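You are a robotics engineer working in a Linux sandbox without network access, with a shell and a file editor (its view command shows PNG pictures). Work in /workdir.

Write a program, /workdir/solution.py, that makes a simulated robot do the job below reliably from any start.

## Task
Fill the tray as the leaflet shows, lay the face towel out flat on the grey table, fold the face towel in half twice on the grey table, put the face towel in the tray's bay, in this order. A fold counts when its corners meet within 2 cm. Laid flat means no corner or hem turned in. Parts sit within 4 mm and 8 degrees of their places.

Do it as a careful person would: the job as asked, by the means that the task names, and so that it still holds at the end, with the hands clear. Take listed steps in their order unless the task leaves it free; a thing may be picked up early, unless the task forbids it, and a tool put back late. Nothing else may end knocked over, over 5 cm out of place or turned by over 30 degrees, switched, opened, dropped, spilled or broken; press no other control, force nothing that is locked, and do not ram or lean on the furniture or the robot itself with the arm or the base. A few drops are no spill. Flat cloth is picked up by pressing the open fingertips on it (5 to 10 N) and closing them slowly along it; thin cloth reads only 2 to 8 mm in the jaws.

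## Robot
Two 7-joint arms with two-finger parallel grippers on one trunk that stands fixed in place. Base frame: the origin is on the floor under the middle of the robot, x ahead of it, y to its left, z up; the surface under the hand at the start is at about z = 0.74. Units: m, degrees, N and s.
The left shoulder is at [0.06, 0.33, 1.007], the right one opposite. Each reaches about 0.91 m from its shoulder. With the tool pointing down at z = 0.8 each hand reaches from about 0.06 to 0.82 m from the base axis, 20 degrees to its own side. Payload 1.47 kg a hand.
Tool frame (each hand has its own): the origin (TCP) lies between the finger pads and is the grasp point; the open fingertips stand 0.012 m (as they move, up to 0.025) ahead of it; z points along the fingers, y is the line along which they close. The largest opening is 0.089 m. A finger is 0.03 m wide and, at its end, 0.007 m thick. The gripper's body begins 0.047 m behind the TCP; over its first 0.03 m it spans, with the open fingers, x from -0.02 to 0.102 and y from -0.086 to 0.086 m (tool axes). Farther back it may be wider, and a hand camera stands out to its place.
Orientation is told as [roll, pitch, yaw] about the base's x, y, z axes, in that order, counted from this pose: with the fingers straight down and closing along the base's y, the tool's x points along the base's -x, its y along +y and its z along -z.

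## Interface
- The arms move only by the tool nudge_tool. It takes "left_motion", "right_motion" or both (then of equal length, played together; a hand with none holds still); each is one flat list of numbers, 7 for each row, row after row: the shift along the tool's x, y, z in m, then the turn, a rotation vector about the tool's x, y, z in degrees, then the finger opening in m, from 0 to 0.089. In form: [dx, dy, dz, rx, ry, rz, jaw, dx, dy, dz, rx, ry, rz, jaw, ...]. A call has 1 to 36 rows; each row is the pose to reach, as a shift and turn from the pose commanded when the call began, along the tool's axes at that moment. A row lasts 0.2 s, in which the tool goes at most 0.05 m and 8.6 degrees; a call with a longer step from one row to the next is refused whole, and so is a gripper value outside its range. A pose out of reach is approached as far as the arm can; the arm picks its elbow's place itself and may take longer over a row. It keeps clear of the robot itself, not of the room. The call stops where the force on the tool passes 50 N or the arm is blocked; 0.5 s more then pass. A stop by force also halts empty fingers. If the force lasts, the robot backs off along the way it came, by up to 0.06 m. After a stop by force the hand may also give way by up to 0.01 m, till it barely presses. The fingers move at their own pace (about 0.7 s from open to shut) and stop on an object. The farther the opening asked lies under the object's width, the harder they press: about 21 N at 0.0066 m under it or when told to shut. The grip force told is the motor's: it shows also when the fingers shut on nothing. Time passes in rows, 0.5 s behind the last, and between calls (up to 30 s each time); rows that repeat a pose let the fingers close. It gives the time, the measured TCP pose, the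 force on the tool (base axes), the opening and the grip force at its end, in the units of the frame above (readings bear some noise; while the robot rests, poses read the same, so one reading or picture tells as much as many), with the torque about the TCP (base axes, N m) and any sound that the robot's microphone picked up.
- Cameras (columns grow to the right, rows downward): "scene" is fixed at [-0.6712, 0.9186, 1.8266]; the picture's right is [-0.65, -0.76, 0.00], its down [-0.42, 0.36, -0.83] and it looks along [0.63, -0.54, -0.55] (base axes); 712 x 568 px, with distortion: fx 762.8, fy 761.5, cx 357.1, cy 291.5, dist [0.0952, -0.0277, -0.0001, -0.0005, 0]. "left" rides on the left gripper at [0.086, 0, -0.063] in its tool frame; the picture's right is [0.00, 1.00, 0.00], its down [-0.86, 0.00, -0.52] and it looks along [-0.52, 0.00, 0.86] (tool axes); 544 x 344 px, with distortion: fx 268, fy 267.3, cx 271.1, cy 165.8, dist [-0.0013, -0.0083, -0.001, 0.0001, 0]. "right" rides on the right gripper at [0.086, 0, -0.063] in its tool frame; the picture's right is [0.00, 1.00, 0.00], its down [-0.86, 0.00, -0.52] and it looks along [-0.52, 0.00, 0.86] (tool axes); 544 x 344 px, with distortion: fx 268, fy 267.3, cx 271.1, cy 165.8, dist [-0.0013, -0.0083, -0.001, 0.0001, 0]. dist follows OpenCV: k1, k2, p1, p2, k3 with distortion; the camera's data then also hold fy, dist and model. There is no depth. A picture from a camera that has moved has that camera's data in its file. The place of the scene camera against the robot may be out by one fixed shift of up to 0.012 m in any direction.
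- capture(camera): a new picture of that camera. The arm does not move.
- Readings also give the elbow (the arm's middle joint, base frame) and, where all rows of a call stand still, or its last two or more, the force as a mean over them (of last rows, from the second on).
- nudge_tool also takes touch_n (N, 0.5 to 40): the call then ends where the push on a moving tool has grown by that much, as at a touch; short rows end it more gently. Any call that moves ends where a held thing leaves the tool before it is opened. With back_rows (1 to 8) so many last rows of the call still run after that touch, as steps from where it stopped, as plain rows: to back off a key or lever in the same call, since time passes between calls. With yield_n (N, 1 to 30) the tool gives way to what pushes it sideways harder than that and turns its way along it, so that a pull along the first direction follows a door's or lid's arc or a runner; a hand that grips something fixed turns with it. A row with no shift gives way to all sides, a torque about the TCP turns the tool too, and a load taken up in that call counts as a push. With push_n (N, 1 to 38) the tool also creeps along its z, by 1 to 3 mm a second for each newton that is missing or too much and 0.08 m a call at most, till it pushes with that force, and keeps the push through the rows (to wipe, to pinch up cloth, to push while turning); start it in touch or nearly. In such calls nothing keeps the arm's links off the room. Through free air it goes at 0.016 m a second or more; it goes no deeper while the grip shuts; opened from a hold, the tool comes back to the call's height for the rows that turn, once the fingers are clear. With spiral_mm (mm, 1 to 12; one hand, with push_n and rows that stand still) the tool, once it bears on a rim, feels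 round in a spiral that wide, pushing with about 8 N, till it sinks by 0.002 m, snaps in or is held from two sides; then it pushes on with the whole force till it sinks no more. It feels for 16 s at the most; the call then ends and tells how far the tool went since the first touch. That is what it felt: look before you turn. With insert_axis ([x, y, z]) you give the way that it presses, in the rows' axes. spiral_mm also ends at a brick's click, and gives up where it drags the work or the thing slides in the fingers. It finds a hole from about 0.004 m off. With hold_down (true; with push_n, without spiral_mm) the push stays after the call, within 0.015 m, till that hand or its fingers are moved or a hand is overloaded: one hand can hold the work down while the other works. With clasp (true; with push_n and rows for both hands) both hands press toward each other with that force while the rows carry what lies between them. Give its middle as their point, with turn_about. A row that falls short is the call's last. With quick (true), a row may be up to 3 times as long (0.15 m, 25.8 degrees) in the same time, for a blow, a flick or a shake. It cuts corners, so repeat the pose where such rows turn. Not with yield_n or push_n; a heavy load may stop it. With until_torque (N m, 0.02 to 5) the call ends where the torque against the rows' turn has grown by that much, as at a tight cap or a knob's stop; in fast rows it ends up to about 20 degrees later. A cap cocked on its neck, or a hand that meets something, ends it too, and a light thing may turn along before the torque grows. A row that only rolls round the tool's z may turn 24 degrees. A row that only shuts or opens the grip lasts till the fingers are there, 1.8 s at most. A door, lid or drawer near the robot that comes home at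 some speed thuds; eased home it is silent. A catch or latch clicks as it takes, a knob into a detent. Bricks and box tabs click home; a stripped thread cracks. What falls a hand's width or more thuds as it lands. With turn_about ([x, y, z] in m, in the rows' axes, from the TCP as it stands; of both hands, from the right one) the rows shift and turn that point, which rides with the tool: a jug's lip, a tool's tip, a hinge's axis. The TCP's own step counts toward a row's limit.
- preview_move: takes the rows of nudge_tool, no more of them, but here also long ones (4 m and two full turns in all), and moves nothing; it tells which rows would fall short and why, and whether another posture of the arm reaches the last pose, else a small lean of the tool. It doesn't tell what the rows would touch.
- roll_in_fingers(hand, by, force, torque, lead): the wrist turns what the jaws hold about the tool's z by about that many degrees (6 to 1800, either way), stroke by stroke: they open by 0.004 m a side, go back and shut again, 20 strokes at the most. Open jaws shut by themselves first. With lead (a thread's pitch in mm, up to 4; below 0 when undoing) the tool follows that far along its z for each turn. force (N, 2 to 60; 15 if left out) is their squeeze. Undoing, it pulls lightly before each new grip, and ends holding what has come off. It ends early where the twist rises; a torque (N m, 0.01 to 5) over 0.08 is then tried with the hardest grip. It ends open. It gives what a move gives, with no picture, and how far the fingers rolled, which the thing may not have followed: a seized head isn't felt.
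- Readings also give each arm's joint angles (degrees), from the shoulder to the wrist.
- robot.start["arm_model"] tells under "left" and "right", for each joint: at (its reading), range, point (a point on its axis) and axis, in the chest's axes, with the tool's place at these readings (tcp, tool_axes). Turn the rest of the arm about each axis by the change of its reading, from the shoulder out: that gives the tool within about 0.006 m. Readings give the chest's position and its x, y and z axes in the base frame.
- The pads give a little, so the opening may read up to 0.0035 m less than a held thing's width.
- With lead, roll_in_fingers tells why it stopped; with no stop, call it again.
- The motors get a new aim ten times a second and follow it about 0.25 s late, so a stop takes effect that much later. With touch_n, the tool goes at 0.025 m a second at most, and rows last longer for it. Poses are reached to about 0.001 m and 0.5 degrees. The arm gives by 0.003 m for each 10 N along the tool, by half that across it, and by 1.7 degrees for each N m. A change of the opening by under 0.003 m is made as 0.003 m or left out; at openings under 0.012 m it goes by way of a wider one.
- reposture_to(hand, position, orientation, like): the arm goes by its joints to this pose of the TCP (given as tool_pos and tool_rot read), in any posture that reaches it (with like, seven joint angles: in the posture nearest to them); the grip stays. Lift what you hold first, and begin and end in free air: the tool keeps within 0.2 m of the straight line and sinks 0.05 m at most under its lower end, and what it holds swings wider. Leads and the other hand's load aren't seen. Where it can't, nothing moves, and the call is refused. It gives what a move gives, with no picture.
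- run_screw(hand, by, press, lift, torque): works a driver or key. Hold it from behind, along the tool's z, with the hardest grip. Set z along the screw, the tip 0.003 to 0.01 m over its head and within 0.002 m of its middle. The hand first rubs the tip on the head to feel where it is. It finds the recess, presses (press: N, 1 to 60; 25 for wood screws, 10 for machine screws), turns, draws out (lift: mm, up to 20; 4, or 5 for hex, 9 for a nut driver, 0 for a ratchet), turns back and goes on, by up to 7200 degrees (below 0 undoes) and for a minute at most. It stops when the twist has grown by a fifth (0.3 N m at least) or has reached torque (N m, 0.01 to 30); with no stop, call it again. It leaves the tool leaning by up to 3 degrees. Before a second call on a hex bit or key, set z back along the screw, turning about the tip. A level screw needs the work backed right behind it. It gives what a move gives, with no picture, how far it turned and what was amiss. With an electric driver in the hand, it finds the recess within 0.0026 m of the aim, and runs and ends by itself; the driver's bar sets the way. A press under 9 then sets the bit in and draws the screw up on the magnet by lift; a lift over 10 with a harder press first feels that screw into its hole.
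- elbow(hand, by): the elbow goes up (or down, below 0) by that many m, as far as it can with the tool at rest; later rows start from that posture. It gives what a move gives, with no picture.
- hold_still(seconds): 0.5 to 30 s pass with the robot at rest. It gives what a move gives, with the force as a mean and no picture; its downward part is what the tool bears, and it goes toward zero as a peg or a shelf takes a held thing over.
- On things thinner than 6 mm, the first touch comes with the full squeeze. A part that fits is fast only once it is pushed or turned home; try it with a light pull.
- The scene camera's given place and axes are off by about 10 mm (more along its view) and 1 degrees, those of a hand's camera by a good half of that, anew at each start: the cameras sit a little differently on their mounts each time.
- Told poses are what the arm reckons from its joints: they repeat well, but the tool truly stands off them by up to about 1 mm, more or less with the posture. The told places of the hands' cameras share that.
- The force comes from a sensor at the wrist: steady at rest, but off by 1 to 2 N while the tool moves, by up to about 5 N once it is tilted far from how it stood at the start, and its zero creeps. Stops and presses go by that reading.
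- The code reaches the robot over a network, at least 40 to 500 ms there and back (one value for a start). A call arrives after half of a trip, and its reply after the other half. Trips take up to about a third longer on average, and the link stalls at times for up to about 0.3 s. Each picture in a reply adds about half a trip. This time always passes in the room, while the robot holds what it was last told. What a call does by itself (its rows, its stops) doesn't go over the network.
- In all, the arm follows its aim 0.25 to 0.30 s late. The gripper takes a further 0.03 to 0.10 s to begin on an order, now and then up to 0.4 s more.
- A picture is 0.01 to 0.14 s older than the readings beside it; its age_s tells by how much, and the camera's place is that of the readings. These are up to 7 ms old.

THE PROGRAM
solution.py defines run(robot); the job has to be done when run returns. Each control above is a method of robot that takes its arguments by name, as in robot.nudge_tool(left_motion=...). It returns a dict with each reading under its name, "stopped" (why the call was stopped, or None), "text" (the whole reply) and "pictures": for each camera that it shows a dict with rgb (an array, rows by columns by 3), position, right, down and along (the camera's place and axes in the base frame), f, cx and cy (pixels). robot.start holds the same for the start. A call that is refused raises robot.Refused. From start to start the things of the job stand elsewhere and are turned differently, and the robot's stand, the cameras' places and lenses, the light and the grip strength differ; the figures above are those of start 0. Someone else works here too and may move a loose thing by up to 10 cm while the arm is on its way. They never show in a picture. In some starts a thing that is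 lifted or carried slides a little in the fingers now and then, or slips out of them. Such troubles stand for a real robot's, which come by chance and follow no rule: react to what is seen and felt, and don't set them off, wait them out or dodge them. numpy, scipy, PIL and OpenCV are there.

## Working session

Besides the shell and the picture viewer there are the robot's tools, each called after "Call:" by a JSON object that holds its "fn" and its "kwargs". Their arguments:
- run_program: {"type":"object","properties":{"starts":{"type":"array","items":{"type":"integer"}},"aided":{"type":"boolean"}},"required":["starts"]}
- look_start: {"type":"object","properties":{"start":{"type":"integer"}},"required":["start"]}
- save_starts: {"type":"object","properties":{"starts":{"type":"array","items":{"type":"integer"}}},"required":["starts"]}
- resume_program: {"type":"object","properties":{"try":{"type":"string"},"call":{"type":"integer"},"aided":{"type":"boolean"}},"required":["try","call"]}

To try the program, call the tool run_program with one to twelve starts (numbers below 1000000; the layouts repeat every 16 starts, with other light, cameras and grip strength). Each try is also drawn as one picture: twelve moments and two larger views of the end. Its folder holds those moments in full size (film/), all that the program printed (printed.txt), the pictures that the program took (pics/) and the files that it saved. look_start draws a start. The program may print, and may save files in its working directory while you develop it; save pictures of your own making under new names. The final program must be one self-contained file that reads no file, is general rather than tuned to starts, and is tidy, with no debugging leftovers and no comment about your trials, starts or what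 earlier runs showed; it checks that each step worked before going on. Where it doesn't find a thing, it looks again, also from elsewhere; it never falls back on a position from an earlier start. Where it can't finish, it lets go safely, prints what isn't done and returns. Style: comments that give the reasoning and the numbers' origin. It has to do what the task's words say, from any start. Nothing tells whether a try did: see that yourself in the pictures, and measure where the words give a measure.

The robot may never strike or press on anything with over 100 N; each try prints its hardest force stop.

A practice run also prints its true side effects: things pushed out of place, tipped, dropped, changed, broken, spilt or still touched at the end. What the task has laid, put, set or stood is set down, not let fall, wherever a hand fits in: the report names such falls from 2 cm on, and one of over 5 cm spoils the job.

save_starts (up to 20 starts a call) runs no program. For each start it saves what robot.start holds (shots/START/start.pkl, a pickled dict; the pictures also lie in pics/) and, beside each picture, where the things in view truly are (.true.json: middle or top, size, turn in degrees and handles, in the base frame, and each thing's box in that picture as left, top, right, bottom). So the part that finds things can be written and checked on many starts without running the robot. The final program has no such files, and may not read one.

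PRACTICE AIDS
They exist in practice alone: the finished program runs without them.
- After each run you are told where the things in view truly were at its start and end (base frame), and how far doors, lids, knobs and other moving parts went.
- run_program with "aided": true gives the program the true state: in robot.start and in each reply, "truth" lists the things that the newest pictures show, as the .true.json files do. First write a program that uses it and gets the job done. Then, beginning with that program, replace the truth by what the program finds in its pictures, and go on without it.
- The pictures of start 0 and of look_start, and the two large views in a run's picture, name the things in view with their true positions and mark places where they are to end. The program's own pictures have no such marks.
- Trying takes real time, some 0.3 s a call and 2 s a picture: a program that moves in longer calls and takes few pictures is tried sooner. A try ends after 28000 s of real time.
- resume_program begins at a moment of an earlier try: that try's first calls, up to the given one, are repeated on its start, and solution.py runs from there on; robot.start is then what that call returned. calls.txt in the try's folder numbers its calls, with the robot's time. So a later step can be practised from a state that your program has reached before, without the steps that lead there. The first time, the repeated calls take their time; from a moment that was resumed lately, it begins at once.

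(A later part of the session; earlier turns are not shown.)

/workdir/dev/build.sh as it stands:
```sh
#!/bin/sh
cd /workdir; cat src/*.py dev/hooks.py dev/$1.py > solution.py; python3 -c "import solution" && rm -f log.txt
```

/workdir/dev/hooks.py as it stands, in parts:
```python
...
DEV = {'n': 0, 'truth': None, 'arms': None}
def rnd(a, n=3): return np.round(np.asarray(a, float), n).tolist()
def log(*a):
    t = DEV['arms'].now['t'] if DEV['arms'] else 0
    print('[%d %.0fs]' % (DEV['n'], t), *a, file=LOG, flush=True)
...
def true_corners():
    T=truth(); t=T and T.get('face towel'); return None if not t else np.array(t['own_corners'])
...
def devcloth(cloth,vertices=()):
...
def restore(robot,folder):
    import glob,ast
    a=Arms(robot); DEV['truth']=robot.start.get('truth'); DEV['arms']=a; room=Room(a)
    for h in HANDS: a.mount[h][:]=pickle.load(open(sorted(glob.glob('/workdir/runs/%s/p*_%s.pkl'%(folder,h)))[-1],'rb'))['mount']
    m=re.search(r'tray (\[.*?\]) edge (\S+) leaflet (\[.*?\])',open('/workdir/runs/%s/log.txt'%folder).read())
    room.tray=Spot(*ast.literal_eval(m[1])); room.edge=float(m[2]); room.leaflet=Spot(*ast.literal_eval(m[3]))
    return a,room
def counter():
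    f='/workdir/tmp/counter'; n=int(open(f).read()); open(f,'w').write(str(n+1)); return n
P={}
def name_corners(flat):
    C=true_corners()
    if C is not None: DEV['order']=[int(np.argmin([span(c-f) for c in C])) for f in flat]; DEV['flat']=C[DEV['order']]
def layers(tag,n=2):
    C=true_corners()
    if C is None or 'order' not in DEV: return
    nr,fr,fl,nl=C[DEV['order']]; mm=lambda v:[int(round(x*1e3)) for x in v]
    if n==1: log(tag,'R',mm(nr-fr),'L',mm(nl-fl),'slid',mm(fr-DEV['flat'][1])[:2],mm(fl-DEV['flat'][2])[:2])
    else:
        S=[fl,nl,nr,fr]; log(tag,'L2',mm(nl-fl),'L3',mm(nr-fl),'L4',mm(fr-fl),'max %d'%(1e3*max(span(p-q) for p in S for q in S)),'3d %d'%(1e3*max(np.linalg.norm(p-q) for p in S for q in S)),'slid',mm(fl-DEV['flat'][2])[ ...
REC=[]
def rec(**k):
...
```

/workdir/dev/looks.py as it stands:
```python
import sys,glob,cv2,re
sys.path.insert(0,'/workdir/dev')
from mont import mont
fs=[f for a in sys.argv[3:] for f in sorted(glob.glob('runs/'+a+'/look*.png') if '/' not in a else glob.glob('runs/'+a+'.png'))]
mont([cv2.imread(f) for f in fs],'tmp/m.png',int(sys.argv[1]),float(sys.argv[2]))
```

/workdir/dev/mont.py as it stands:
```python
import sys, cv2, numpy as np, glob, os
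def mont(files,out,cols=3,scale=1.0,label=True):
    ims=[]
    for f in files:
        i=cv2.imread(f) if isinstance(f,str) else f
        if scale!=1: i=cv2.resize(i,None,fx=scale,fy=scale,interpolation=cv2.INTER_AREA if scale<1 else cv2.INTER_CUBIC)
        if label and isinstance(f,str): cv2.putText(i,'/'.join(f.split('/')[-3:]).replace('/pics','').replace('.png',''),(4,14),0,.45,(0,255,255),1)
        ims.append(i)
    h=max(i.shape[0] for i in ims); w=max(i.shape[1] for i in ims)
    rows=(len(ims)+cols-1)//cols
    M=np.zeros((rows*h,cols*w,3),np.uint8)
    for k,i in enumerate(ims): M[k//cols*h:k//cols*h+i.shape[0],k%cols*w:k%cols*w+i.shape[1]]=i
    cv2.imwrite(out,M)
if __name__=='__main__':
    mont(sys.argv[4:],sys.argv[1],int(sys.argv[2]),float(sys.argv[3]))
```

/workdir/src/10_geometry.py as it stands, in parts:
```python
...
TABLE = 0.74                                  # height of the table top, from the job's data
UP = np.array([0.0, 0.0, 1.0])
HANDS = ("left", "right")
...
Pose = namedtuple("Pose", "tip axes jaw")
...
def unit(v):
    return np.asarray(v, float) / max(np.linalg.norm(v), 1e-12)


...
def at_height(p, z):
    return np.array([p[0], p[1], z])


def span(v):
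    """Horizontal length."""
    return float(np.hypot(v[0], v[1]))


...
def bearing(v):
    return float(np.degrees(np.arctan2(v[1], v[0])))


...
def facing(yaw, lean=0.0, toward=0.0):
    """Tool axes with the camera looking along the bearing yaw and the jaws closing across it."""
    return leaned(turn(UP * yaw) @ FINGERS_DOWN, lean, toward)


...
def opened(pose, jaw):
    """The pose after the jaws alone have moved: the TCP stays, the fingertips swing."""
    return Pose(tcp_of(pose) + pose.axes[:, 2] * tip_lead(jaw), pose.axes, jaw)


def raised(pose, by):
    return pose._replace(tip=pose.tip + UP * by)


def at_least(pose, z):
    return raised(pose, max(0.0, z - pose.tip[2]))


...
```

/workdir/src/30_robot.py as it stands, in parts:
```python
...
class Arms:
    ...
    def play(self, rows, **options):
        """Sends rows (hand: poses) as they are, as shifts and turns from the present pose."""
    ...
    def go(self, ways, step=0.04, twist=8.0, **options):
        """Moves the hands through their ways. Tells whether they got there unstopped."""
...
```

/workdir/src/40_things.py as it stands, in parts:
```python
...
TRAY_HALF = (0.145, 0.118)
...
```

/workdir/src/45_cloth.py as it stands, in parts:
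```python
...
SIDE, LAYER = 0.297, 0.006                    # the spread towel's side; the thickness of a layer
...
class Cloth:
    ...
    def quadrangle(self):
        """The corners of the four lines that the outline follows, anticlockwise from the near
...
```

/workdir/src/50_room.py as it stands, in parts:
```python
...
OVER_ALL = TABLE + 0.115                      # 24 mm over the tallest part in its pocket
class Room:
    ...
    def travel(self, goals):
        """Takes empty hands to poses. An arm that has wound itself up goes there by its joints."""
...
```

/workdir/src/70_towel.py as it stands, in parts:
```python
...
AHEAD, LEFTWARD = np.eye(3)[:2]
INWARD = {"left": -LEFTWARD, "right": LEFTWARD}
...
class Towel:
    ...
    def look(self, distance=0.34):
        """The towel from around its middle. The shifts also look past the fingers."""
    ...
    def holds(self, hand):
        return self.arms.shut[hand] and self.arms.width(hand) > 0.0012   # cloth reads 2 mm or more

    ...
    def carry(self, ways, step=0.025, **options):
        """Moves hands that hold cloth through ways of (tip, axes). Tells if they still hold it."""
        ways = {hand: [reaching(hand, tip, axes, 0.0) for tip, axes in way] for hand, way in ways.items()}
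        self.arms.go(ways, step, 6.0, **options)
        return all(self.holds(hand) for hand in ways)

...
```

Call:
{"fn": "run_program", "kwargs": {"starts": [15,9,12,6], "aided": true}}

```text
start 15: the program ran to its end; ended at 773 s after 312 calls; force stops 0; side effects: none; picture: runs/024_start15/film.png
truly, at the start (base frame, m): small soap dish middle [0.478, -0.232, 0.751], turned -169.0 degrees; bath foam bottle middle [0.737, -0.329, 0.782], turned 107.0 degrees; lip balm stick middle [0.7, -0.274, 0.771], turned -161.0 degrees; body oil bottle middle [0.734, -0.127, 0.776], turned 38.0 degrees; foot soak jar middle [0.697, -0.428, 0.766], turned -167.0 degrees; round guest soap middle [0.54, -0.308, 0.751], turned -91.0 degrees; face towel middle [0.601, 0.304, 0.758], its own corners [[0.56, 0.377, 0.743], [0.485, 0.288, 0.743], [0.735, 0.198, 0.743], [0.623, 0.429, 0.744]], 42% lying open; grey table top [0.72, 0.159, 0.74], turned 90.0 degrees; tray's bay top [0.511, -0.066, 0.746], turned 90.0 degrees; guest tray middle [0.545, -0.066, 0.751], turned -90.0 degrees; ball roller middle [0.52, -1.005, 0.758], turned -90.0 degrees
truly, at the end (base frame, m): small soap dish middle [0.478, -0.232, 0.751], turned -169.0 degrees; bath foam bottle middle [0.737, -0.329, 0.782], turned 107.0 degrees; lip balm stick middle [0.7, -0.274, 0.771], turned -161.0 degrees; foot soak jar middle [0.697, -0.428, 0.766], turned -167.0 degrees; round guest soap middle [0.54, -0.308, 0.751], turned -91.0 degrees; face towel middle [0.626, 0.227, 0.746], its own corners [[0.691, 0.073, 0.743], [0.693, 0.368, 0.744], [0.683, 0.384, 0.751], [0.711, 0.094, 0.743]], 53% lying open; grey table top [0.72, 0.159, 0.74], turned 90.0 degrees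; tray's bay top [0.511, -0.066, 0.746], turned 90.0 degrees; guest tray middle [0.545, -0.066, 0.751], turned -90.0 degrees; leaflet middle [0.914, 0.1, 0.873], turned -100.0 degrees

start 9: the program ran to its end; ended at 657 s after 248 calls; force stops 0; side effects: none; picture: runs/024_start9/film.png
truly, at the start (base frame, m): small soap dish middle [0.433, -0.368, 0.751], turned -77.0 degrees; bath foam bottle middle [0.602, -0.513, 0.782], turned -50.0 degrees; lip balm stick middle [0.594, -0.439, 0.771], turned -164.0 degrees; body oil bottle middle [0.72, -0.326, 0.776], turned -107.0 degrees; foot soak jar middle [0.854, -0.282, 0.766], turned 84.0 degrees; round guest soap middle [0.81, -0.409, 0.751], turned -161.0 degrees; face towel middle [0.631, 0.222, 0.758], its own corners [[0.612, 0.272, 0.743], [0.517, 0.215, 0.743], [0.751, 0.135, 0.753], [0.672, 0.331, 0.747]], 38% lying open; grey table top [0.72, 0.059, 0.74], turned 90.0 degrees; tray's bay top [0.511, -0.166, 0.746], turned 90.0 degrees; guest tray middle [0.545, -0.166, 0.751], turned -90.0 degrees
truly, at the end (base frame, m): small soap dish middle [0.433, -0.368, 0.751], turned -77.0 degrees; bath foam bottle middle [0.602, -0.513, 0.782], turned -50.0 degrees; lip balm stick middle [0.594, -0.439, 0.771], turned -164.0 degrees; body oil bottle middle [0.72, -0.326, 0.776], turned -107.0 degrees; foot soak jar middle [0.854, -0.282, 0.766], turned 84.0 degrees; round guest soap middle [0.81, -0.409, 0.751], turned -161.0 degrees; face towel middle [0.647, 0.172, 0.751], its own corners [[0.743, 0.053, 0.743], [0.683, 0.27, 0.755], [0.709, 0.274, 0.746], [0.7, 0.275, 0.743]], 36% lying open; grey table top [0.72, 0.059, 0.74], turned 90.0 degrees; tray's bay top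 [0.512, -0.167, 0.746], turned 90.0 degrees; leaflet middle [0.888, 0.007, 0.873], turned -73.0 degrees

start 12: the program ran to its end; ended at 508 s after 201 calls; force stops 0; side effects: none; picture: runs/024_start12/film.png
truly, at the start (base frame, m): small soap dish middle [0.449, -0.489, 0.751], turned -14.0 degrees; bath foam bottle middle [0.477, -0.58, 0.782], turned 180.0 degrees; lip balm stick middle [0.389, -0.558, 0.771], turned 37.0 degrees; body oil bottle middle [0.37, -0.476, 0.776], turned 45.0 degrees; foot soak jar middle [0.682, -0.385, 0.766], turned -78.0 degrees; round guest soap middle [0.62, -0.423, 0.751], turned 89.0 degrees; face towel middle [0.507, 0.048, 0.759], its own corners [[0.474, 0.109, 0.743], [0.386, 0.036, 0.743], [0.632, -0.03, 0.743], [0.571, 0.157, 0.745]], 38% lying open; grey table top [0.62, -0.041, 0.74], turned 90.0 degrees; tray's bay top [0.411, -0.267, 0.746], turned 90.0 degrees; guest tray middle [0.445, -0.266, 0.751], turned -90.0 degrees; leaflet middle [0.788, -0.074, 0.873], turned -81.0 degrees
truly, at the end (base frame, m): small soap dish middle [0.449, -0.489, 0.751], turned -14.0 degrees; bath foam bottle middle [0.477, -0.58, 0.782], turned 180.0 degrees; lip balm stick middle [0.389, -0.558, 0.771], turned 37.0 degrees; body oil bottle middle [0.37, -0.476, 0.776], turned 45.0 degrees; foot soak jar middle [0.682, -0.385, 0.766], turned -78.0 degrees; round guest soap middle [0.62, -0.423, 0.751], turned 89.0 degrees; face towel middle [0.529, 0.015, 0.746], its own corners [[0.611, 0.156, 0.748], [0.609, 0.157, 0.743], [0.585, -0.137, 0.744], [0.587, -0.136, 0.754]], 52% lying open; grey table top [0.62, -0.041, 0.74], turned 90.0 degrees; tray's bay top [0.411, -0.266, 0.746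], turned 90.0 degrees; guest tray middle [0.445, -0.266, 0.751], turned -90.0 degrees; leaflet middle [0.788, -0.074, 0.873], turned -81.0 degrees

start 6: the program ran to its end; ended at 712 s after 254 calls; force stops 0; side effects: none; picture: runs/024_start6/film.png
truly, at the start (base frame, m): small soap dish middle [0.75, -0.361, 0.751], turned -162.0 degrees; bath foam bottle middle [0.88, -0.253, 0.782], turned 1.0 degrees; lip balm stick middle [0.53, -0.309, 0.771], turned -5.0 degrees; body oil bottle middle [0.587, -0.323, 0.776], turned -175.0 degrees; foot soak jar middle [0.646, -0.356, 0.766], turned 121.0 degrees; round guest soap middle [0.709, -0.251, 0.751], turned 60.0 degrees; face towel middle [0.633, 0.264, 0.757], its own corners [[0.599, 0.331, 0.743], [0.51, 0.251, 0.743], [0.748, 0.189, 0.743], [0.751, 0.354, 0.745]], 41% lying open; grey table top [0.77, 0.159, 0.74], turned 90.0 degrees; tray's bay top [0.561, -0.066, 0.746], turned 90.0 degrees; guest tray middle [0.595, -0.066, 0.751], turned -90.0 degrees
truly, at the end (base frame, m): small soap dish middle [0.75, -0.361, 0.751], turned -162.0 degrees; bath foam bottle middle [0.88, -0.253, 0.782], turned 1.0 degrees; lip balm stick middle [0.53, -0.309, 0.771], turned -5.0 degrees; body oil bottle middle [0.587, -0.323, 0.776], turned -175.0 degrees; foot soak jar middle [0.646, -0.356, 0.766], turned 121.0 degrees; round guest soap middle [0.709, -0.251, 0.751], turned 60.0 degrees; face towel middle [0.69, 0.223, 0.746], its own corners [[0.749, 0.066, 0.743], [0.762, 0.364, 0.747], [0.757, 0.375, 0.752], [0.764, 0.081, 0.743]], 51% lying open; grey table top [0.77, 0.159, 0.74], turned 90.0 degrees; tray's bay top [0.562, -0.066, 0.746], turned 90.0 degrees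; leaflet middle [0.9, 0.139, 0.873], turned -89.0 degrees; guest tray middle [0.596, -0.067, 0.751], turned -90.0 degrees
```

```bash
cd /workdir; for d in runs/024_start*; do echo $d; grep -h 'FOLD\|STOW\|FAIL\|UNFIN\|CYCLE\|ELBOW\|TEXT\|STOP\|peel' $d/log.txt | cut -c1-130; done
```

```text
runs/024_start12
[59 150s] CYCLE 0 [0, 3, 2, 1] [[0.305, -0.091, 0.743], [0.599, -0.089, 0.743], [0.595, 0.212, 0.743], [0.3, 0.206, 0.743]]
[77 189s] FOLD1 R [11, 10, 3] L [5, 2, 13] slid [1, 5] [2, -1]
[91 220s] FOLD2 L2 [6, 4, 11] L3 [-5, 32, 7] L4 [-14, 27, 16] max 32 3d 34 slid [0, 0]
[106 256s] STOW L2 [-21, 26, 7] L3 [-40, 57, -2] L4 [-50, 57, 6] max 75 3d 76 slid [-80, -456]
[110 267s]   peel 0.0037
[177 454s] CYCLE 1 [3, 2, 1, 0] [[0.299, -0.101, 0.743], [0.594, -0.12, 0.743], [0.613, 0.179, 0.743], [0.316, 0.195, 0.743]]
[195 497s] FOLD1 R [2, 1, 10] L [2, -1, 5] slid [-4, 0] [-1, -1]
[199 505s] FAIL2
runs/024_start15
[99 241s] CYCLE 0 [2, 3, 0, 1] [[0.403, 0.099, 0.743], [0.699, 0.094, 0.743], [0.701, 0.394, 0.743], [0.406, 0.396, 0.743]]
[117 282s] FOLD1 R [1, 13, 15] L [-8, 8, 10] slid [-5, 1] [-9, -1]
[131 310s] FOLD2 L2 [-8, 8, 2] L3 [-17, 24, 2] L4 [-6, 6, 17] max 29 3d 29 slid [-15, 6]
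[146 341s] STOW L2 [-6, -4, 9] L3 [-33, -8, 12] L4 [-24, -26, 16] max 35 3d 38 slid [-92, -387]
[150 351s]   peel 0.0031
[288 716s] CYCLE 1 [3, 0, 1, 2] [[0.392, 0.097, 0.743], [0.69, 0.084, 0.743], [0.701, 0.385, 0.743], [0.406, 0.395, 0.743]]
[306 762s] FOLD1 R [21, 20, 0] L [-10, 16, 7] slid [3, -1] [-8, -4]
[310 769s] FAIL2
runs/024_start6
[112 318s] CYCLE 0 [3, 0, 1, 2] [[0.45, 0.103, 0.743], [0.749, 0.104, 0.743], [0.749, 0.404, 0.743], [0.451, 0.401, 0.743]]
[130 369s] FOLD1 R [10, 14, 9] L [-5, 8, 9] slid [3, -10] [-8, -13]
[144 403s] FOLD2 L2 [-5, 8, 5] L3 [-15, 12, 13] L4 [-25, -1, 18] max 25 3d 30 slid [-10, -15]
[159 440s] STOW L2 [-17, 32, 0] L3 [-21, 28, 7] L4 [-28, 13, 22] max 36 3d 37 slid [-105, -418]
[163 456s]   peel 0.004
[230 647s] CYCLE 1 [3, 0, 1, 2] [[0.454, 0.096, 0.743], [0.75, 0.079, 0.743], [0.765, 0.38, 0.743], [0.469, 0.394, 0.743]]
[248 699s] FOLD1 R [16, 13, 0] L [-5, 11, 5] slid [1, -1] [1, -5]
[252 708s] FAIL2
runs/024_start9
[124 343s] CYCLE 0 [2, 3, 0, 1] [[0.401, -0.004, 0.743], [0.694, -0.013, 0.743], [0.704, 0.286, 0.743], [0.405, 0.295, 0.743]]
[142 392s] FOLD1 R [3, 14, 11] L [-7, 5, 11] slid [-6, 1] [-9, 1]
[146 401s] FAIL2
[210 564s] CYCLE 1 [1, 0, 3, 2] [[0.4, -0.002, 0.743], [0.696, -0.021, 0.743], [0.715, 0.279, 0.743], [0.416, 0.294, 0.743]]
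[228 612s] FOLD1 R [25, 9, 6] L [9, -2, 3] slid [-3, 1] [2, -4]
[242 642s] FOLD2 L2 [9, -1, 3] L3 [-21, -2, 11] L4 [27, -225, 0] max 228 3d 228 slid [3, 3]
[246 652s] FAIL3
```

```bash
cd /workdir && for d in runs/024_start*; do echo $d; grep -A22 'CYCLE' $d/log.txt | grep 'pinch\|end1\|end2\|end3\|hang\|pressed' | cut -c1-110 | head -22; done
```

```text
runs/024_start12
[63 162s]   pinch left touch 0.0029 end 0.0033 w 0.0037 corner1 [-1.0, 5.0, -0.0]
[66 168s]   pinch right touch 0.0031 end 0.0037 w 0.0043 corner0 [-2.0, -16.0, 13.0]
[67 173s]   end1 R [-19, 3, 31] L [-33, -6, 20] slid [-2, 1] [-1, 1]
[68 175s]   pressed left [0.5606, 0.2006, 0.7551] 0.0037
[69 176s]   pressed right [0.576, -0.066, 0.7508] 0.0031
[81 202s]   pinch left touch 0.0054 end 0.0051 w 0.0084 corner3 [27.0, -19.0, 10.0]
[82 207s]   end2 L2 [4, 3, 13] L3 [2, -16, 50] L4 [-24, -40, 45] max 51 3d 64 slid [2, -6]
[83 209s]   pressed left [0.5434, 0.1792, 0.7627] 0.0081
[95 230s]   pinch left touch 0.0078 end 0.0111 w 0.0081 corner0 [37.0, 28.0, -8.0]
[96 237s]   hang L2 [-27, -82, 169] L3 [-50, -65, 164] L4 [-54, -86, 206] max 101 3d 229 slid [-82, -454]
[97 242s]   end3 L2 [-20, 25, 8] L3 [-50, 48, 29] L4 [-46, 18, 63] max 69 3d 80 slid [-81, -454]
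[98 244s]   pressed left [0.4254, -0.2227, 0.7625] 0.0059
[124 301s]   pinch left touch 0.0032 end 0.0030 w 0.0040 corner1 [-3.0, 1.0, 2.0]
[181 470s]   pinch left touch 0.0027 end 0.0028 w 0.0037 corner0 [-1.0, 12.0, 13.0]
[184 476s]   pinch right touch 0.0029 end 0.0033 w 0.0031 corner3 [-3.0, -11.0, 14.0]
[185 481s]   end1 R [-18, 11, 32] L [-29, 6, 34] slid [0, 1] [-1, 0]
[186 482s]   pressed left [0.5758, 0.1706, 0.7563] 0.0031
[187 484s]   pressed right [0.5735, -0.0947, 0.7488] 0.0028
[199 505s]   pinch left touch 0.0228 end 0.0114 w 0.0000 corner2 [47.0, -26.0, -7.0]
runs/024_start15
[103 252s]   pinch left touch 0.0033 end 0.0037 w 0.0031 corner1 [-2.0, 13.0, 13.0]
[106 262s]   pinch right touch 0.0025 end 0.0031 w 0.0039 corner2 [-0.0, -16.0, 3.0]
[107 266s]   end1 R [-16, 7, 21] L [-33, 4, 34] slid [-2, -1] [1, -1]
[108 268s]   pressed left [0.6662, 0.3825, 0.7487] 0.0029
[109 270s]   pressed right [0.6778, 0.1174, 0.7482] 0.0036
[121 294s]   pinch left touch 0.0059 end 0.0062 w 0.0065 corner3 [32.0, -12.0, 9.0]
[122 299s]   end2 L2 [-7, 8, 7] L3 [-14, -5, 47] L4 [-19, -22, 42] max 32 3d 51 slid [-9, -5]
[123 301s]   pressed left [0.6337, 0.3595, 0.7622] 0.0044
[135 318s]   pinch left touch 0.0091 end 0.0115 w 0.0052 corner2 [39.0, 21.0, 17.0]
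[136 326s]   hang L2 [-6, -4, 10] L3 [-38, -133, 187] L4 [-26, -147, 178] max 149 3d 232 slid [-92, -381]
[137 330s]   end3 L2 [-5, -4, 9] L3 [-34, -24, 46] L4 [-24, -33, 38] max 41 3d 62 slid [-92, -381]
[138 332s]   pressed left [0.5247, -0.0223, 0.7643] 0.0031
[164 387s]   pinch left touch 0.0038 end 0.0036 w 0.0036 corner0 [1.0, -1.0, 1.0]
[292 732s]   pinch left touch 0.0030 end 0.0033 w 0.0039 corner2 [0.0, 15.0, 11.0]
[295 742s]   pinch right touch 0.0024 end 0.0026 w 0.0031 corner3 [-1.0, 2.0, 14.0]
[296 747s]   end1 R [-15, 21, 31] L [-32, 8, 32] slid [-4, -1] [1, -1]
[297 749s]   pressed left [0.6649, 0.3744, 0.7486] 0.0036
[298 750s]   pressed right [0.6675, 0.1079, 0.7506] 0.0031
[310 769s]   pinch left touch 0.0166 end 0.0075 w 0.0000 corner0 [31.0, -26.0, -5.0]
runs/024_start6
[116 334s]   pinch left touch 0.0033 end 0.0031 w 0.0065 corner2 [-0.0, 10.0, 10.0]
[119 346s]   pinch right touch 0.0026 end 0.0031 w 0.0065 corner3 [-1.0, -6.0, 12.0]
[120 351s]   end1 R [-18, 15, 28] L [-29, -2, 29] slid [-3, 1] [-3, 0]
[121 353s]   pressed left [0.7132, 0.392, 0.7489] 0.0027
[122 354s]   pressed right [0.7271, 0.1289, 0.7542] 0.0027
[134 384s]   pinch left touch 0.0075 end 0.0062 w 0.0060 corner0 [28.0, -7.0, 4.0]
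[135 389s]   end2 L2 [-5, 8, 6] L3 [-13, -17, 39] L4 [-26, -36, 36] max 48 3d 57 slid [-7, -16]
[136 391s]   pressed left [0.6851, 0.3551, 0.7634] 0.0045
[148 413s]   pinch left touch 0.0091 end 0.0127 w 0.0085 corner0 [31.0, 6.0, 21.0]
[149 420s]   hang L2 [9, -102, 174] L3 [3, -105, 191] L4 [-4, -119, 186] max 119 3d 220 slid [-132, -422]
[150 425s]   end3 L2 [-19, 10, 40] L3 [-24, 6, 55] L4 [-33, -16, 54] max 36 3d 65 slid [-105, -419]
[151 428s]   pressed left [0.5747, -0.0222, 0.767] 0.0073
[234 665s]   pinch left touch 0.0031 end 0.0030 w 0.0060 corner2 [-0.0, 12.0, 10.0]
[237 676s]   pinch right touch 0.0033 end 0.0040 w 0.0065 corner3 [-1.0, -3.0, 19.0]
[238 681s]   end1 R [-18, 14, 35] L [-30, 6, 23] slid [-4, -1] [0, -1]
[239 683s]   pressed left [0.7302, 0.3702, 0.7502] 0.0027
[240 684s]   pressed right [0.7289, 0.1042, 0.7543] 0.0027
[252 708s]   pinch left touch 0.0169 end 0.0079 w 0.0000 corner0 [26.0, -28.0, -5.0]
runs/024_start9
[128 360s]   pinch left touch 0.0028 end 0.0031 w 0.0065 corner1 [0.0, 12.0, 12.0]
[131 370s]   pinch right touch 0.0034 end 0.0040 w 0.0041 corner2 [-1.0, -9.0, 10.0]
[132 375s]   end1 R [-17, 12, 25] L [-29, 2, 33] slid [-1, 1] [-2, 1]
[133 378s]   pressed left [0.6691, 0.276, 0.7473] 0.0048
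[134 379s]   pressed right [0.6738, 0.0114, 0.7486] 0.0041
[146 401s]   pinch left touch 0.0164 end 0.0096 w 0.0000 corner2 [47.0, -15.0, 7.0]
[164 432s]   pinch left touch 0.0041 end 0.0058 w 0.0079 corner1 [11.0, -1.0, 8.0]
[178 470s]   pinch left touch 0.0034 end 0.0030 w 0.0043 corner2 [0.0, -1.0, 3.0]
[181 477s]   pinch right touch 0.0042 end 0.0038 w 0.0043 corner1 [1.0, -1.0, 10.0]
[196 524s]   pinch left touch 0.0031 end 0.0029 w 0.0043 corner2 [-2.0, -1.0, 7.0]
[214 580s]   pinch left touch 0.0028 end 0.0030 w 0.0065 corner2 [1.0, 17.0, 14.0]
[217 590s]   pinch right touch 0.0020 end 0.0024 w 0.0065 corner1 [-2.0, -11.0, -1.0]
[218 595s]   end1 R [-20, 13, 17] L [-27, 9, 34] slid [0, 1] [-4, 0]
[219 597s]   pressed left [0.6783, 0.2689, 0.7508] 0.0029
[220 599s]   pressed right [0.6751, 0.0052, 0.751] 0.0048
[232 625s]   pinch left touch 0.0164 end 0.0071 w 0.0043 corner0 [25.0, -23.0, -4.0]
[233 630s]   end2 L2 [9, -1, 3] L3 [-22, -2, 11] L4 [27, -220, 0] max 223 3d 223 slid [2, -4]
[234 632s]   pressed left [0.6662, 0.2454, 0.7522] 0.0017
[246 652s]   pinch left touch 0.0079 end 0.0041 w 0.0000 corner1 [43.0, -7.0, 13.0]
```

```bash
cd /workdir && for d in 024_start12 024_start15 024_start6 024_start9; do grep -B1 'FOLD\|STOW' runs/$d/log.txt | grep -o 'LOOK [0-9]*' | awk -v d=$d '{printf "%s/look%02d ", d, $2}'; done > tmp/list; python3 dev/looks.py 5 0.75 $(cat tmp/list)
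```

```text
(no output)
```

View /workdir/tmp/m.png

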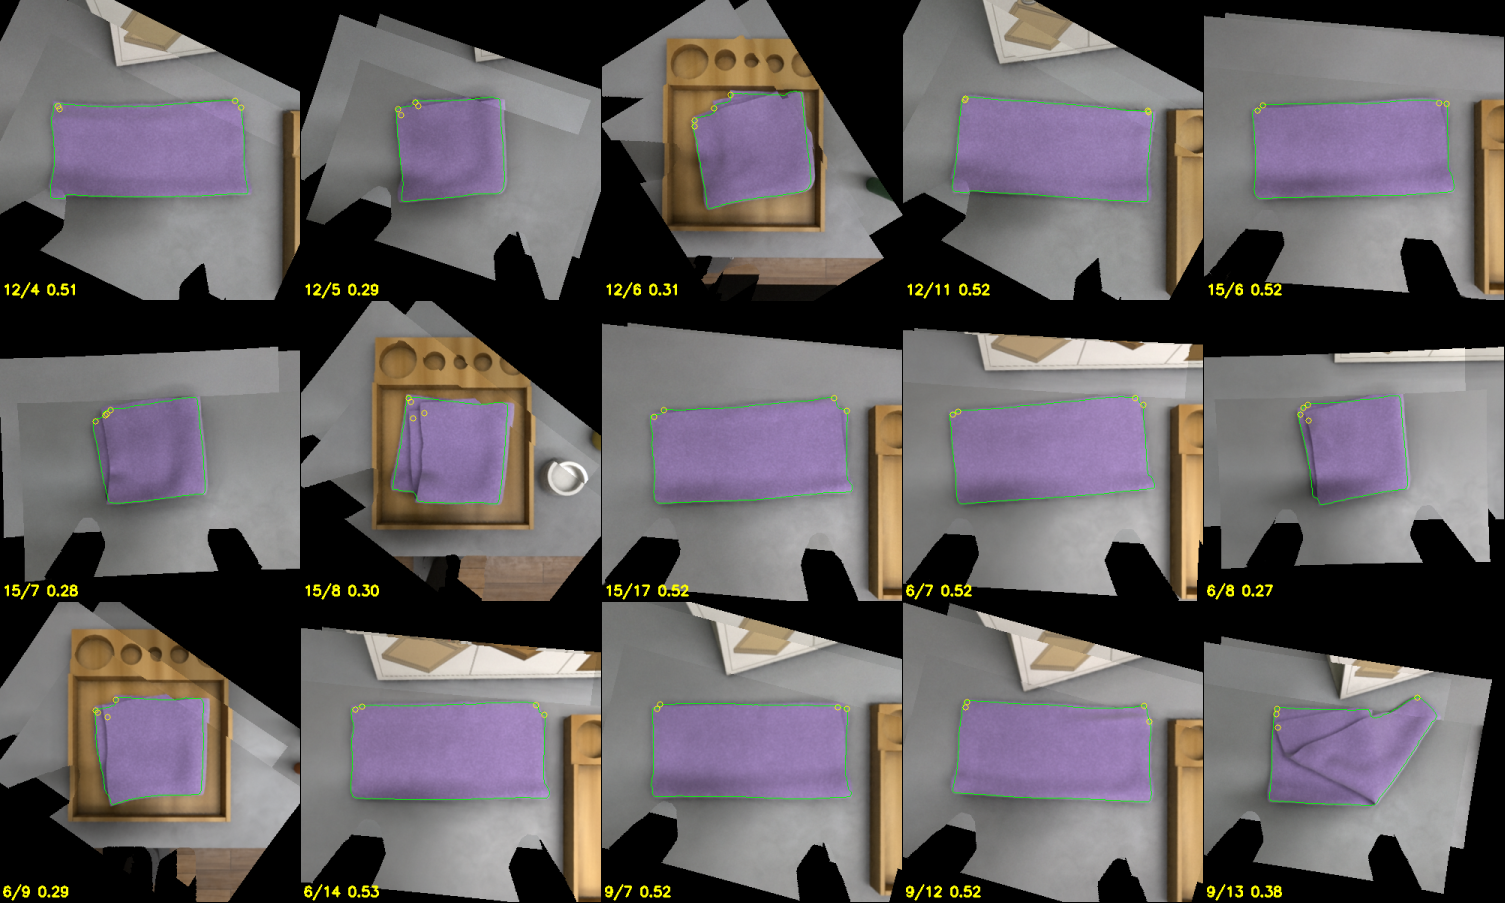

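```bash
cd /workdir && cp src/80_fold.py dev/old_fold.txt && cat > src/80_fold.py <<'E'


class Folder(Towel):
    """Folds by lifting the towel along the crease and drawing it down on the table."""

    def ridge(self, poses, push=7.0):
        hands = list(poses)
        self.room.travel({hand: at_least(pose, OVER_ALL) for hand, pose in poses.items()})
        self.arms.go({hand: raised(pose, 0.03) for hand, pose in poses.items()}, step=0.025)
        for hand, pose in poses.items():
            self.arms.go({hand: raised(pose, -0.012)}, step=0.005, touch_n=2.0)
        rows = {}
        for hand, pose in poses.items():
            here = self.arms.pose(hand)
            rows[hand] = [opened(here, j) for j in np.r_[np.linspace(pose.jaw, 0.004, P.get('rows', 8))[1:], 0.0, 0.0]]
        self.arms.play(rows, push_n=push)
        for hand in hands:
            self.arms.shut[hand] = True
        log('  ridge', [(rnd(self.arms.pose(h).tip[2] - TABLE, 4), self.arms.width(h)) for h in hands])  #DEV
        return all(self.holds(hand) for hand in hands)

    def lay(self, ends, yaws, way, tilt, drag):
        """ends: where each hand's fingertips end; way: the direction of drawing."""
        steps = ((0.135 + drag, 0.17, 0.0), (0.135 + drag, 0.15, 0.0), (0.11 + drag, 0.12, 0.2), (0.065 + drag, 0.08, 0.6),
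                 (0.015 + drag, 0.03, 1.0), (0.0, P.get('low', 0.016), 1.0))
        ways = {hand: [(end - way * back + UP * z, facing(yaws[hand], tilt * f, bearing(-way))) for back, z, f in steps]
                for hand, end in ends.items()}
        for hand in ways:
            here = self.arms.pose(hand)
            ways[hand][:0] = [(at_height(here.tip, TABLE + 0.17), here.axes)]
        if not self.carry({h: w[:2] for h, w in ways.items()}, 0.02):
            return False
        layers('  hang', 3 - len(ends))  #DEV
        if not self.carry({h: w[2:] for h, w in ways.items()}, 0.012):
            return False
        layers('  laid', 3 - len(ends))  #DEV
        rows, outs = {}, {}
        for hand in ends:
            here, width = self.arms.pose(hand), self.arms.width(hand)
            across = here.axes[:, 1] * np.sign(here.axes[:, 1] @ -way)
            rows[hand] = [Pose(here.tip + across * (j - width) / 2 * (tilt > 20), here.axes, j) for j in np.linspace(width, 0.05, 5)[1:]]
            last = rows[hand][-1]
            outs[hand] = [last._replace(tip=last.tip + way * 0.035 + UP * 0.003), last._replace(tip=last.tip + way * 0.06 + UP * 0.1)]
            self.arms.shut[hand] = False
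        self.arms.play(rows)
        self.arms.go(outs, step=0.012)
        return True

    def first(self, flat):
        near_right, far_right, far_left, near_left = flat
        ahead, leftward = unit(far_left + far_right - near_left - near_right), unit(far_left - far_right)
        middles = {"left": (near_left + far_left) / 2 - leftward * 0.02, "right": (near_right + far_right) / 2 + leftward * 0.02}
        yaws = {"left": -90, "right": 90}
        if not self.ridge({h: Pose(middles[h] + ahead * P.get('off1', 0.0), facing(bearing(ahead) + yaws[h]), P.get('jaw1', 0.05)) for h in HANDS}):
            return False
        width = span(middles["left"] - middles["right"])
        end = np.array([self.room.edge + 0.12, self.room.tray.y + TRAY_HALF[1] + 0.2, TABLE])
        self.place = end + AHEAD * 0.07
        return self.lay({h: end - INWARD[h] * width / 2 for h in HANDS}, yaws, -AHEAD, P.get('tilt1', 45), P.get('drag1', 0.02))

    def second(self, half):
        near_right, far_right, far_left, near_left = half
        leftward = unit(far_left - far_right)
        point = half.mean(0) + leftward * P.get('off2', 0.0) + np.cross(leftward, UP) * P.get('x2', 0.0) + UP * LAYER
        if not self.ridge({"left": Pose(point, facing(bearing(leftward) + 90), P.get('jaw2', 0.08))}, P.get('push2', 8.0)):
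            return False
        end = at_height(point, TABLE) + LEFTWARD * 0.06
        self.place = end - LEFTWARD * 0.07
        return self.lay({"left": end}, {"left": 180}, LEFTWARD, P.get('tilt2', 45), P.get('drag2', 0.02))
E
python3 - <<'E'
s=open('/workdir/dev/hooks.py').read()
s=s.replace("""        S=[fl,nl,nr,fr]; log(tag,'L2',mm(nl-fl),'L3',mm(nr-fl),'L4',mm(fr-fl),""","""        S=[fl,nl,nr,fr]; log(tag,'nl',mm(nl-fl),'nr',mm(nr-fl),'fr',mm(fr-fl),""").replace(""",'slid',mm(fl-DEV['flat'][2])[:2])
REC""",""")
REC""").replace(""",'slid',mm(fr-DEV['flat'][1])[:2],mm(fl-DEV['flat'][2])[:2])""",")")
open('/workdir/dev/hooks.py','w').write(s)
E
cat > dev/g1.py <<'E'
def run(robot):
    a,room=restore(robot,'017_start%d'%START); n=counter()
    P.update([dict(),dict(),dict(),dict()][n]); log(P)
    F=Folder(room); c=F.look(); flat=c.quadrangle()[0]; name_corners(flat)
    log(F.first(flat)); c=F.look(.26); devcloth(c); layers('FOLD1',1); half,stray=c.quadrangle(); log(rnd(half),stray)
    log(F.second(half)); c=F.look(.22); devcloth(c); layers('FOLD2')
E
sh dev/build.sh g1; echo 0 > tmp/counter
```

```text
(no output)
```

Call:
{"fn": "resume_program", "kwargs": {"try": "017_start15", "call": 65, "aided": true}}

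```text
start 15: the program ran to its end; ended at 214 s after 35 calls; force stops 0; side effects: none; picture: runs/025_start15/film.png
truly, at the start (base frame, m): small soap dish middle [0.478, -0.232, 0.751], turned -169.0 degrees; bath foam bottle middle [0.737, -0.329, 0.782], turned 107.0 degrees; lip balm stick middle [0.7, -0.274, 0.771], turned -161.0 degrees; body oil bottle middle [0.734, -0.127, 0.776], turned 38.0 degrees; foot soak jar middle [0.697, -0.428, 0.766], turned -167.0 degrees; round guest soap middle [0.54, -0.308, 0.751], turned -91.0 degrees; face towel middle [0.601, 0.304, 0.758], its own corners [[0.56, 0.377, 0.743], [0.485, 0.288, 0.743], [0.735, 0.198, 0.743], [0.623, 0.429, 0.744]], 42% lying open; grey table top [0.72, 0.159, 0.74], turned 90.0 degrees; tray's bay top [0.511, -0.066, 0.746], turned 90.0 degrees; guest tray middle [0.545, -0.066, 0.751], turned -90.0 degrees; ball roller middle [0.52, -1.005, 0.758], turned -90.0 degrees
truly, at the end (base frame, m): small soap dish middle [0.478, -0.232, 0.751], turned -169.0 degrees; bath foam bottle middle [0.737, -0.329, 0.782], turned 107.0 degrees; lip balm stick middle [0.7, -0.274, 0.771], turned -161.0 degrees; body oil bottle middle [0.734, -0.127, 0.776], turned 38.0 degrees; foot soak jar middle [0.697, -0.428, 0.766], turned -167.0 degrees; round guest soap middle [0.54, -0.308, 0.751], turned -91.0 degrees; face towel middle [0.531, 0.263, 0.754], its own corners [[0.606, 0.22, 0.743], [0.6, 0.188, 0.751], [0.587, 0.185, 0.745], [0.591, 0.19, 0.743]], 26% lying open; grey table top [0.72, 0.159, 0.74], turned 90.0 degrees; tray's bay top [0.511, -0.066, 0.746], turned 90.0 degrees; guest tray middle [0.545, -0.066, 0.751], turned -90.0 degrees; leaflet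 middle [0.914, 0.1, 0.873], turned -100.0 degrees
```

```bash
cd /workdir; cut -c1-150 runs/025_start15/log.txt; ls runs/025_start15/film
```

```text
[0 144s] {}
[11 164s]   ridge [(0.0042, 0.0044), (0.0062, 0.0073)]
[12 167s]   hang R [-9, 2, -5] L [-8, -4, -2]
[13 172s]   laid R [-9, 0, -4] L [-10, -4, -3]
[15 177s] True
[21 185s] LOOK 1 share 0.52 ('open', 0.51, 'sides', [0.011, 0.298, 0.011, 0.293])
[21 185s] FOLD1 R [-10, 1, -4] L [-10, -4, -4]
[21 185s] [[0.455, 0.098, 0.743], [0.605, 0.1, 0.743], [0.612, 0.402, 0.743], [0.464, 0.407, 0.743]] 0.006319115426707475
[25 196s]   ridge [(0.0074, 0.0096)]
[26 199s]   hang nl [-7, -4, -4] nr [-7, -25, -6] fr [-1, -44, 2] max 44 3d 44
[27 205s]   laid nl [-14, -30, 0] nr [-18, -35, 2] fr [-5, -33, 8] max 39 3d 39
[29 209s] True
[35 214s] LOOK 2 share 0.28 ('open', 0.26, 'sides', [0.034, 0.034, 0.015, 0.007])
[35 214s] FOLD2 nl [-15, -30, 0] nr [-19, -35, 2] fr [-6, -32, 8] max 39 3d 39
00_144s.png
01_154s.png
02_154s.png
03_164s.png
04_172s.png
05_172s.png
06_183s.png
07_183s.png
08_196s.png
09_209s.png
10_209s.png
11_214s.png
```

View /workdir/runs/025_start15/film.png

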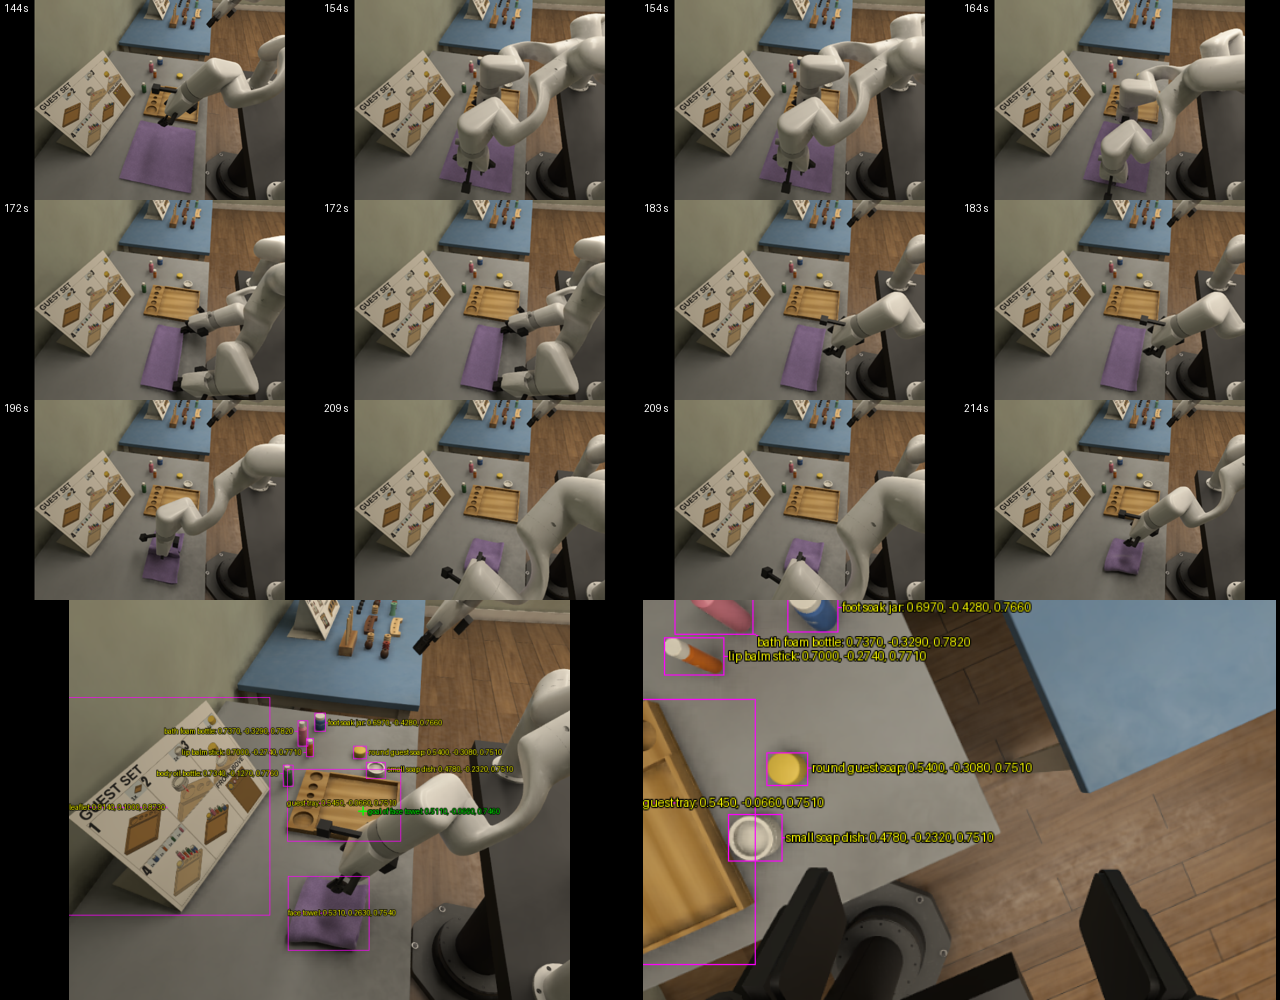

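```bash
cd /workdir && ls -ld --time-style=+%H:%M:%S runs/024_start*/log.txt runs/024_start*/p00[0-4]*left.pkl runs/025_start15/log.txt runs/025_start15/p002_left.pkl | awk '{print $6,$7}'; python3 - <<'E'
s=open('/workdir/src/80_fold.py').read()
s=s.replace("""        if not self.carry({h: w[2:] for h, w in ways.items()}, 0.012):
            return False
        layers('  laid', 3 - len(ends))  #DEV
""","""        for k in range(2, 7):
            if not self.carry({h: w[k:k + 1] for h, w in ways.items()}, 0.012):
                return False
            if P.get('trace'): self.arms.look('left'); layers('  laid%d' % k, 3 - len(ends)); log('      ', rnd((true_corners()[DEV['order'][2]] - self.arms.pose('left').tip) * 1e3, 0))  #DEV
""")
open('/workdir/src/80_fold.py','w').write(s)
s=open('/workdir/dev/g1.py').read()
s=s.replace("[dict(),dict(),dict(),dict()]","[dict(trace=1,off1=.005,drag2=.07,tilt2=55),dict(trace=1,off1=.005,tilt1=0,jaw1=.04,drag2=.07,tilt2=0,jaw2=.06),dict(),dict()]")
open('/workdir/dev/g1.py','w').write(s)
E
sh dev/build.sh g1; echo 0 > tmp/counter
```

```text
13:42:27 runs/024_start12/log.txt
13:23:25 runs/024_start12/p002_left.pkl
13:53:09 runs/024_start15/log.txt
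13:23:27 runs/024_start15/p002_left.pkl
13:49:48 runs/024_start6/log.txt
13:23:27 runs/024_start6/p002_left.pkl
13:47:23 runs/024_start9/log.txt
13:23:27 runs/024_start9/p002_left.pkl
14:00:45 runs/025_start15/log.txt
13:57:54 runs/025_start15/p002_left.pkl
```

Call:
{"fn": "resume_program", "kwargs": {"try": "017_start15", "call": 65, "aided": true}}

```text
start 15: the program ran to its end; ended at 226 s after 53 calls; force stops 0; side effects: none; picture: runs/026_start15/film.png
truly, at the start (base frame, m): small soap dish middle [0.478, -0.232, 0.751], turned -169.0 degrees; bath foam bottle middle [0.737, -0.329, 0.782], turned 107.0 degrees; lip balm stick middle [0.7, -0.274, 0.771], turned -161.0 degrees; body oil bottle middle [0.734, -0.127, 0.776], turned 38.0 degrees; foot soak jar middle [0.697, -0.428, 0.766], turned -167.0 degrees; round guest soap middle [0.54, -0.308, 0.751], turned -91.0 degrees; face towel middle [0.601, 0.304, 0.758], its own corners [[0.56, 0.377, 0.743], [0.485, 0.288, 0.743], [0.735, 0.198, 0.743], [0.623, 0.429, 0.744]], 42% lying open; grey table top [0.72, 0.159, 0.74], turned 90.0 degrees; tray's bay top [0.511, -0.066, 0.746], turned 90.0 degrees; guest tray middle [0.545, -0.066, 0.751], turned -90.0 degrees; ball roller middle [0.52, -1.005, 0.758], turned -90.0 degrees
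truly, at the end (base frame, m): small soap dish middle [0.478, -0.232, 0.751], turned -169.0 degrees; bath foam bottle middle [0.737, -0.329, 0.782], turned 107.0 degrees; lip balm stick middle [0.7, -0.274, 0.771], turned -161.0 degrees; body oil bottle middle [0.734, -0.127, 0.776], turned 38.0 degrees; foot soak jar middle [0.697, -0.428, 0.766], turned -167.0 degrees; round guest soap middle [0.54, -0.308, 0.751], turned -91.0 degrees; face towel middle [0.529, 0.261, 0.755], its own corners [[0.605, 0.255, 0.743], [0.584, 0.181, 0.755], [0.601, 0.186, 0.747], [0.594, 0.189, 0.743]], 26% lying open; grey table top [0.72, 0.159, 0.74], turned 90.0 degrees; tray's bay top [0.511, -0.066, 0.746], turned 90.0 degrees; guest tray middle [0.545, -0.066, 0.751], turned -90.0 degrees; leaflet middle [0.914, 0.1, 0.873], turned -100.0 degrees
```

Call:
{"fn": "resume_program", "kwargs": {"try": "017_start15", "call": 65, "aided": true}}

```text
start 15: the program ran to its end; ended at 221 s after 53 calls; force stops 0; side effects: none; picture: runs/027_start15/film.png
truly, at the start (base frame, m): small soap dish middle [0.478, -0.232, 0.751], turned -169.0 degrees; bath foam bottle middle [0.737, -0.329, 0.782], turned 107.0 degrees; lip balm stick middle [0.7, -0.274, 0.771], turned -161.0 degrees; body oil bottle middle [0.734, -0.127, 0.776], turned 38.0 degrees; foot soak jar middle [0.697, -0.428, 0.766], turned -167.0 degrees; round guest soap middle [0.54, -0.308, 0.751], turned -91.0 degrees; face towel middle [0.601, 0.304, 0.758], its own corners [[0.56, 0.377, 0.743], [0.485, 0.288, 0.743], [0.735, 0.198, 0.743], [0.623, 0.429, 0.744]], 42% lying open; grey table top [0.72, 0.159, 0.74], turned 90.0 degrees; tray's bay top [0.511, -0.066,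 0.746], turned 90.0 degrees; guest tray middle [0.545, -0.066, 0.751], turned -90.0 degrees; ball roller middle [0.52, -1.005, 0.758], turned -90.0 degrees
truly, at the end (base frame, m): small soap dish middle [0.478, -0.232, 0.751], turned -169.0 degrees; bath foam bottle middle [0.737, -0.329, 0.782], turned 107.0 degrees; lip balm stick middle [0.7, -0.274, 0.771], turned -161.0 degrees; body oil bottle middle [0.734, -0.127, 0.776], turned 38.0 degrees; foot soak jar middle [0.697, -0.428, 0.766], turned -167.0 degrees; round guest soap middle [0.54, -0.308, 0.751], turned -91.0 degrees; face towel middle [0.529, 0.281, 0.753], its own corners [[0.596, 0.244, 0.743], [0.59, 0.198, 0.754], [0.598, 0.202, 0.743], [0.601, 0.213, 0.743]], 27% lying open; grey table top [0.72, 0.159, 0.74], turned 90.0 degrees; tray's bay top [0.511, -0.066, 0.746], turned 90.0 degrees; guest tray middle [0.545, -0.066, 0.751], turned -90.0 degrees; leaflet middle [0.914, 0.1, 0.873], turned -100.0 degrees
```

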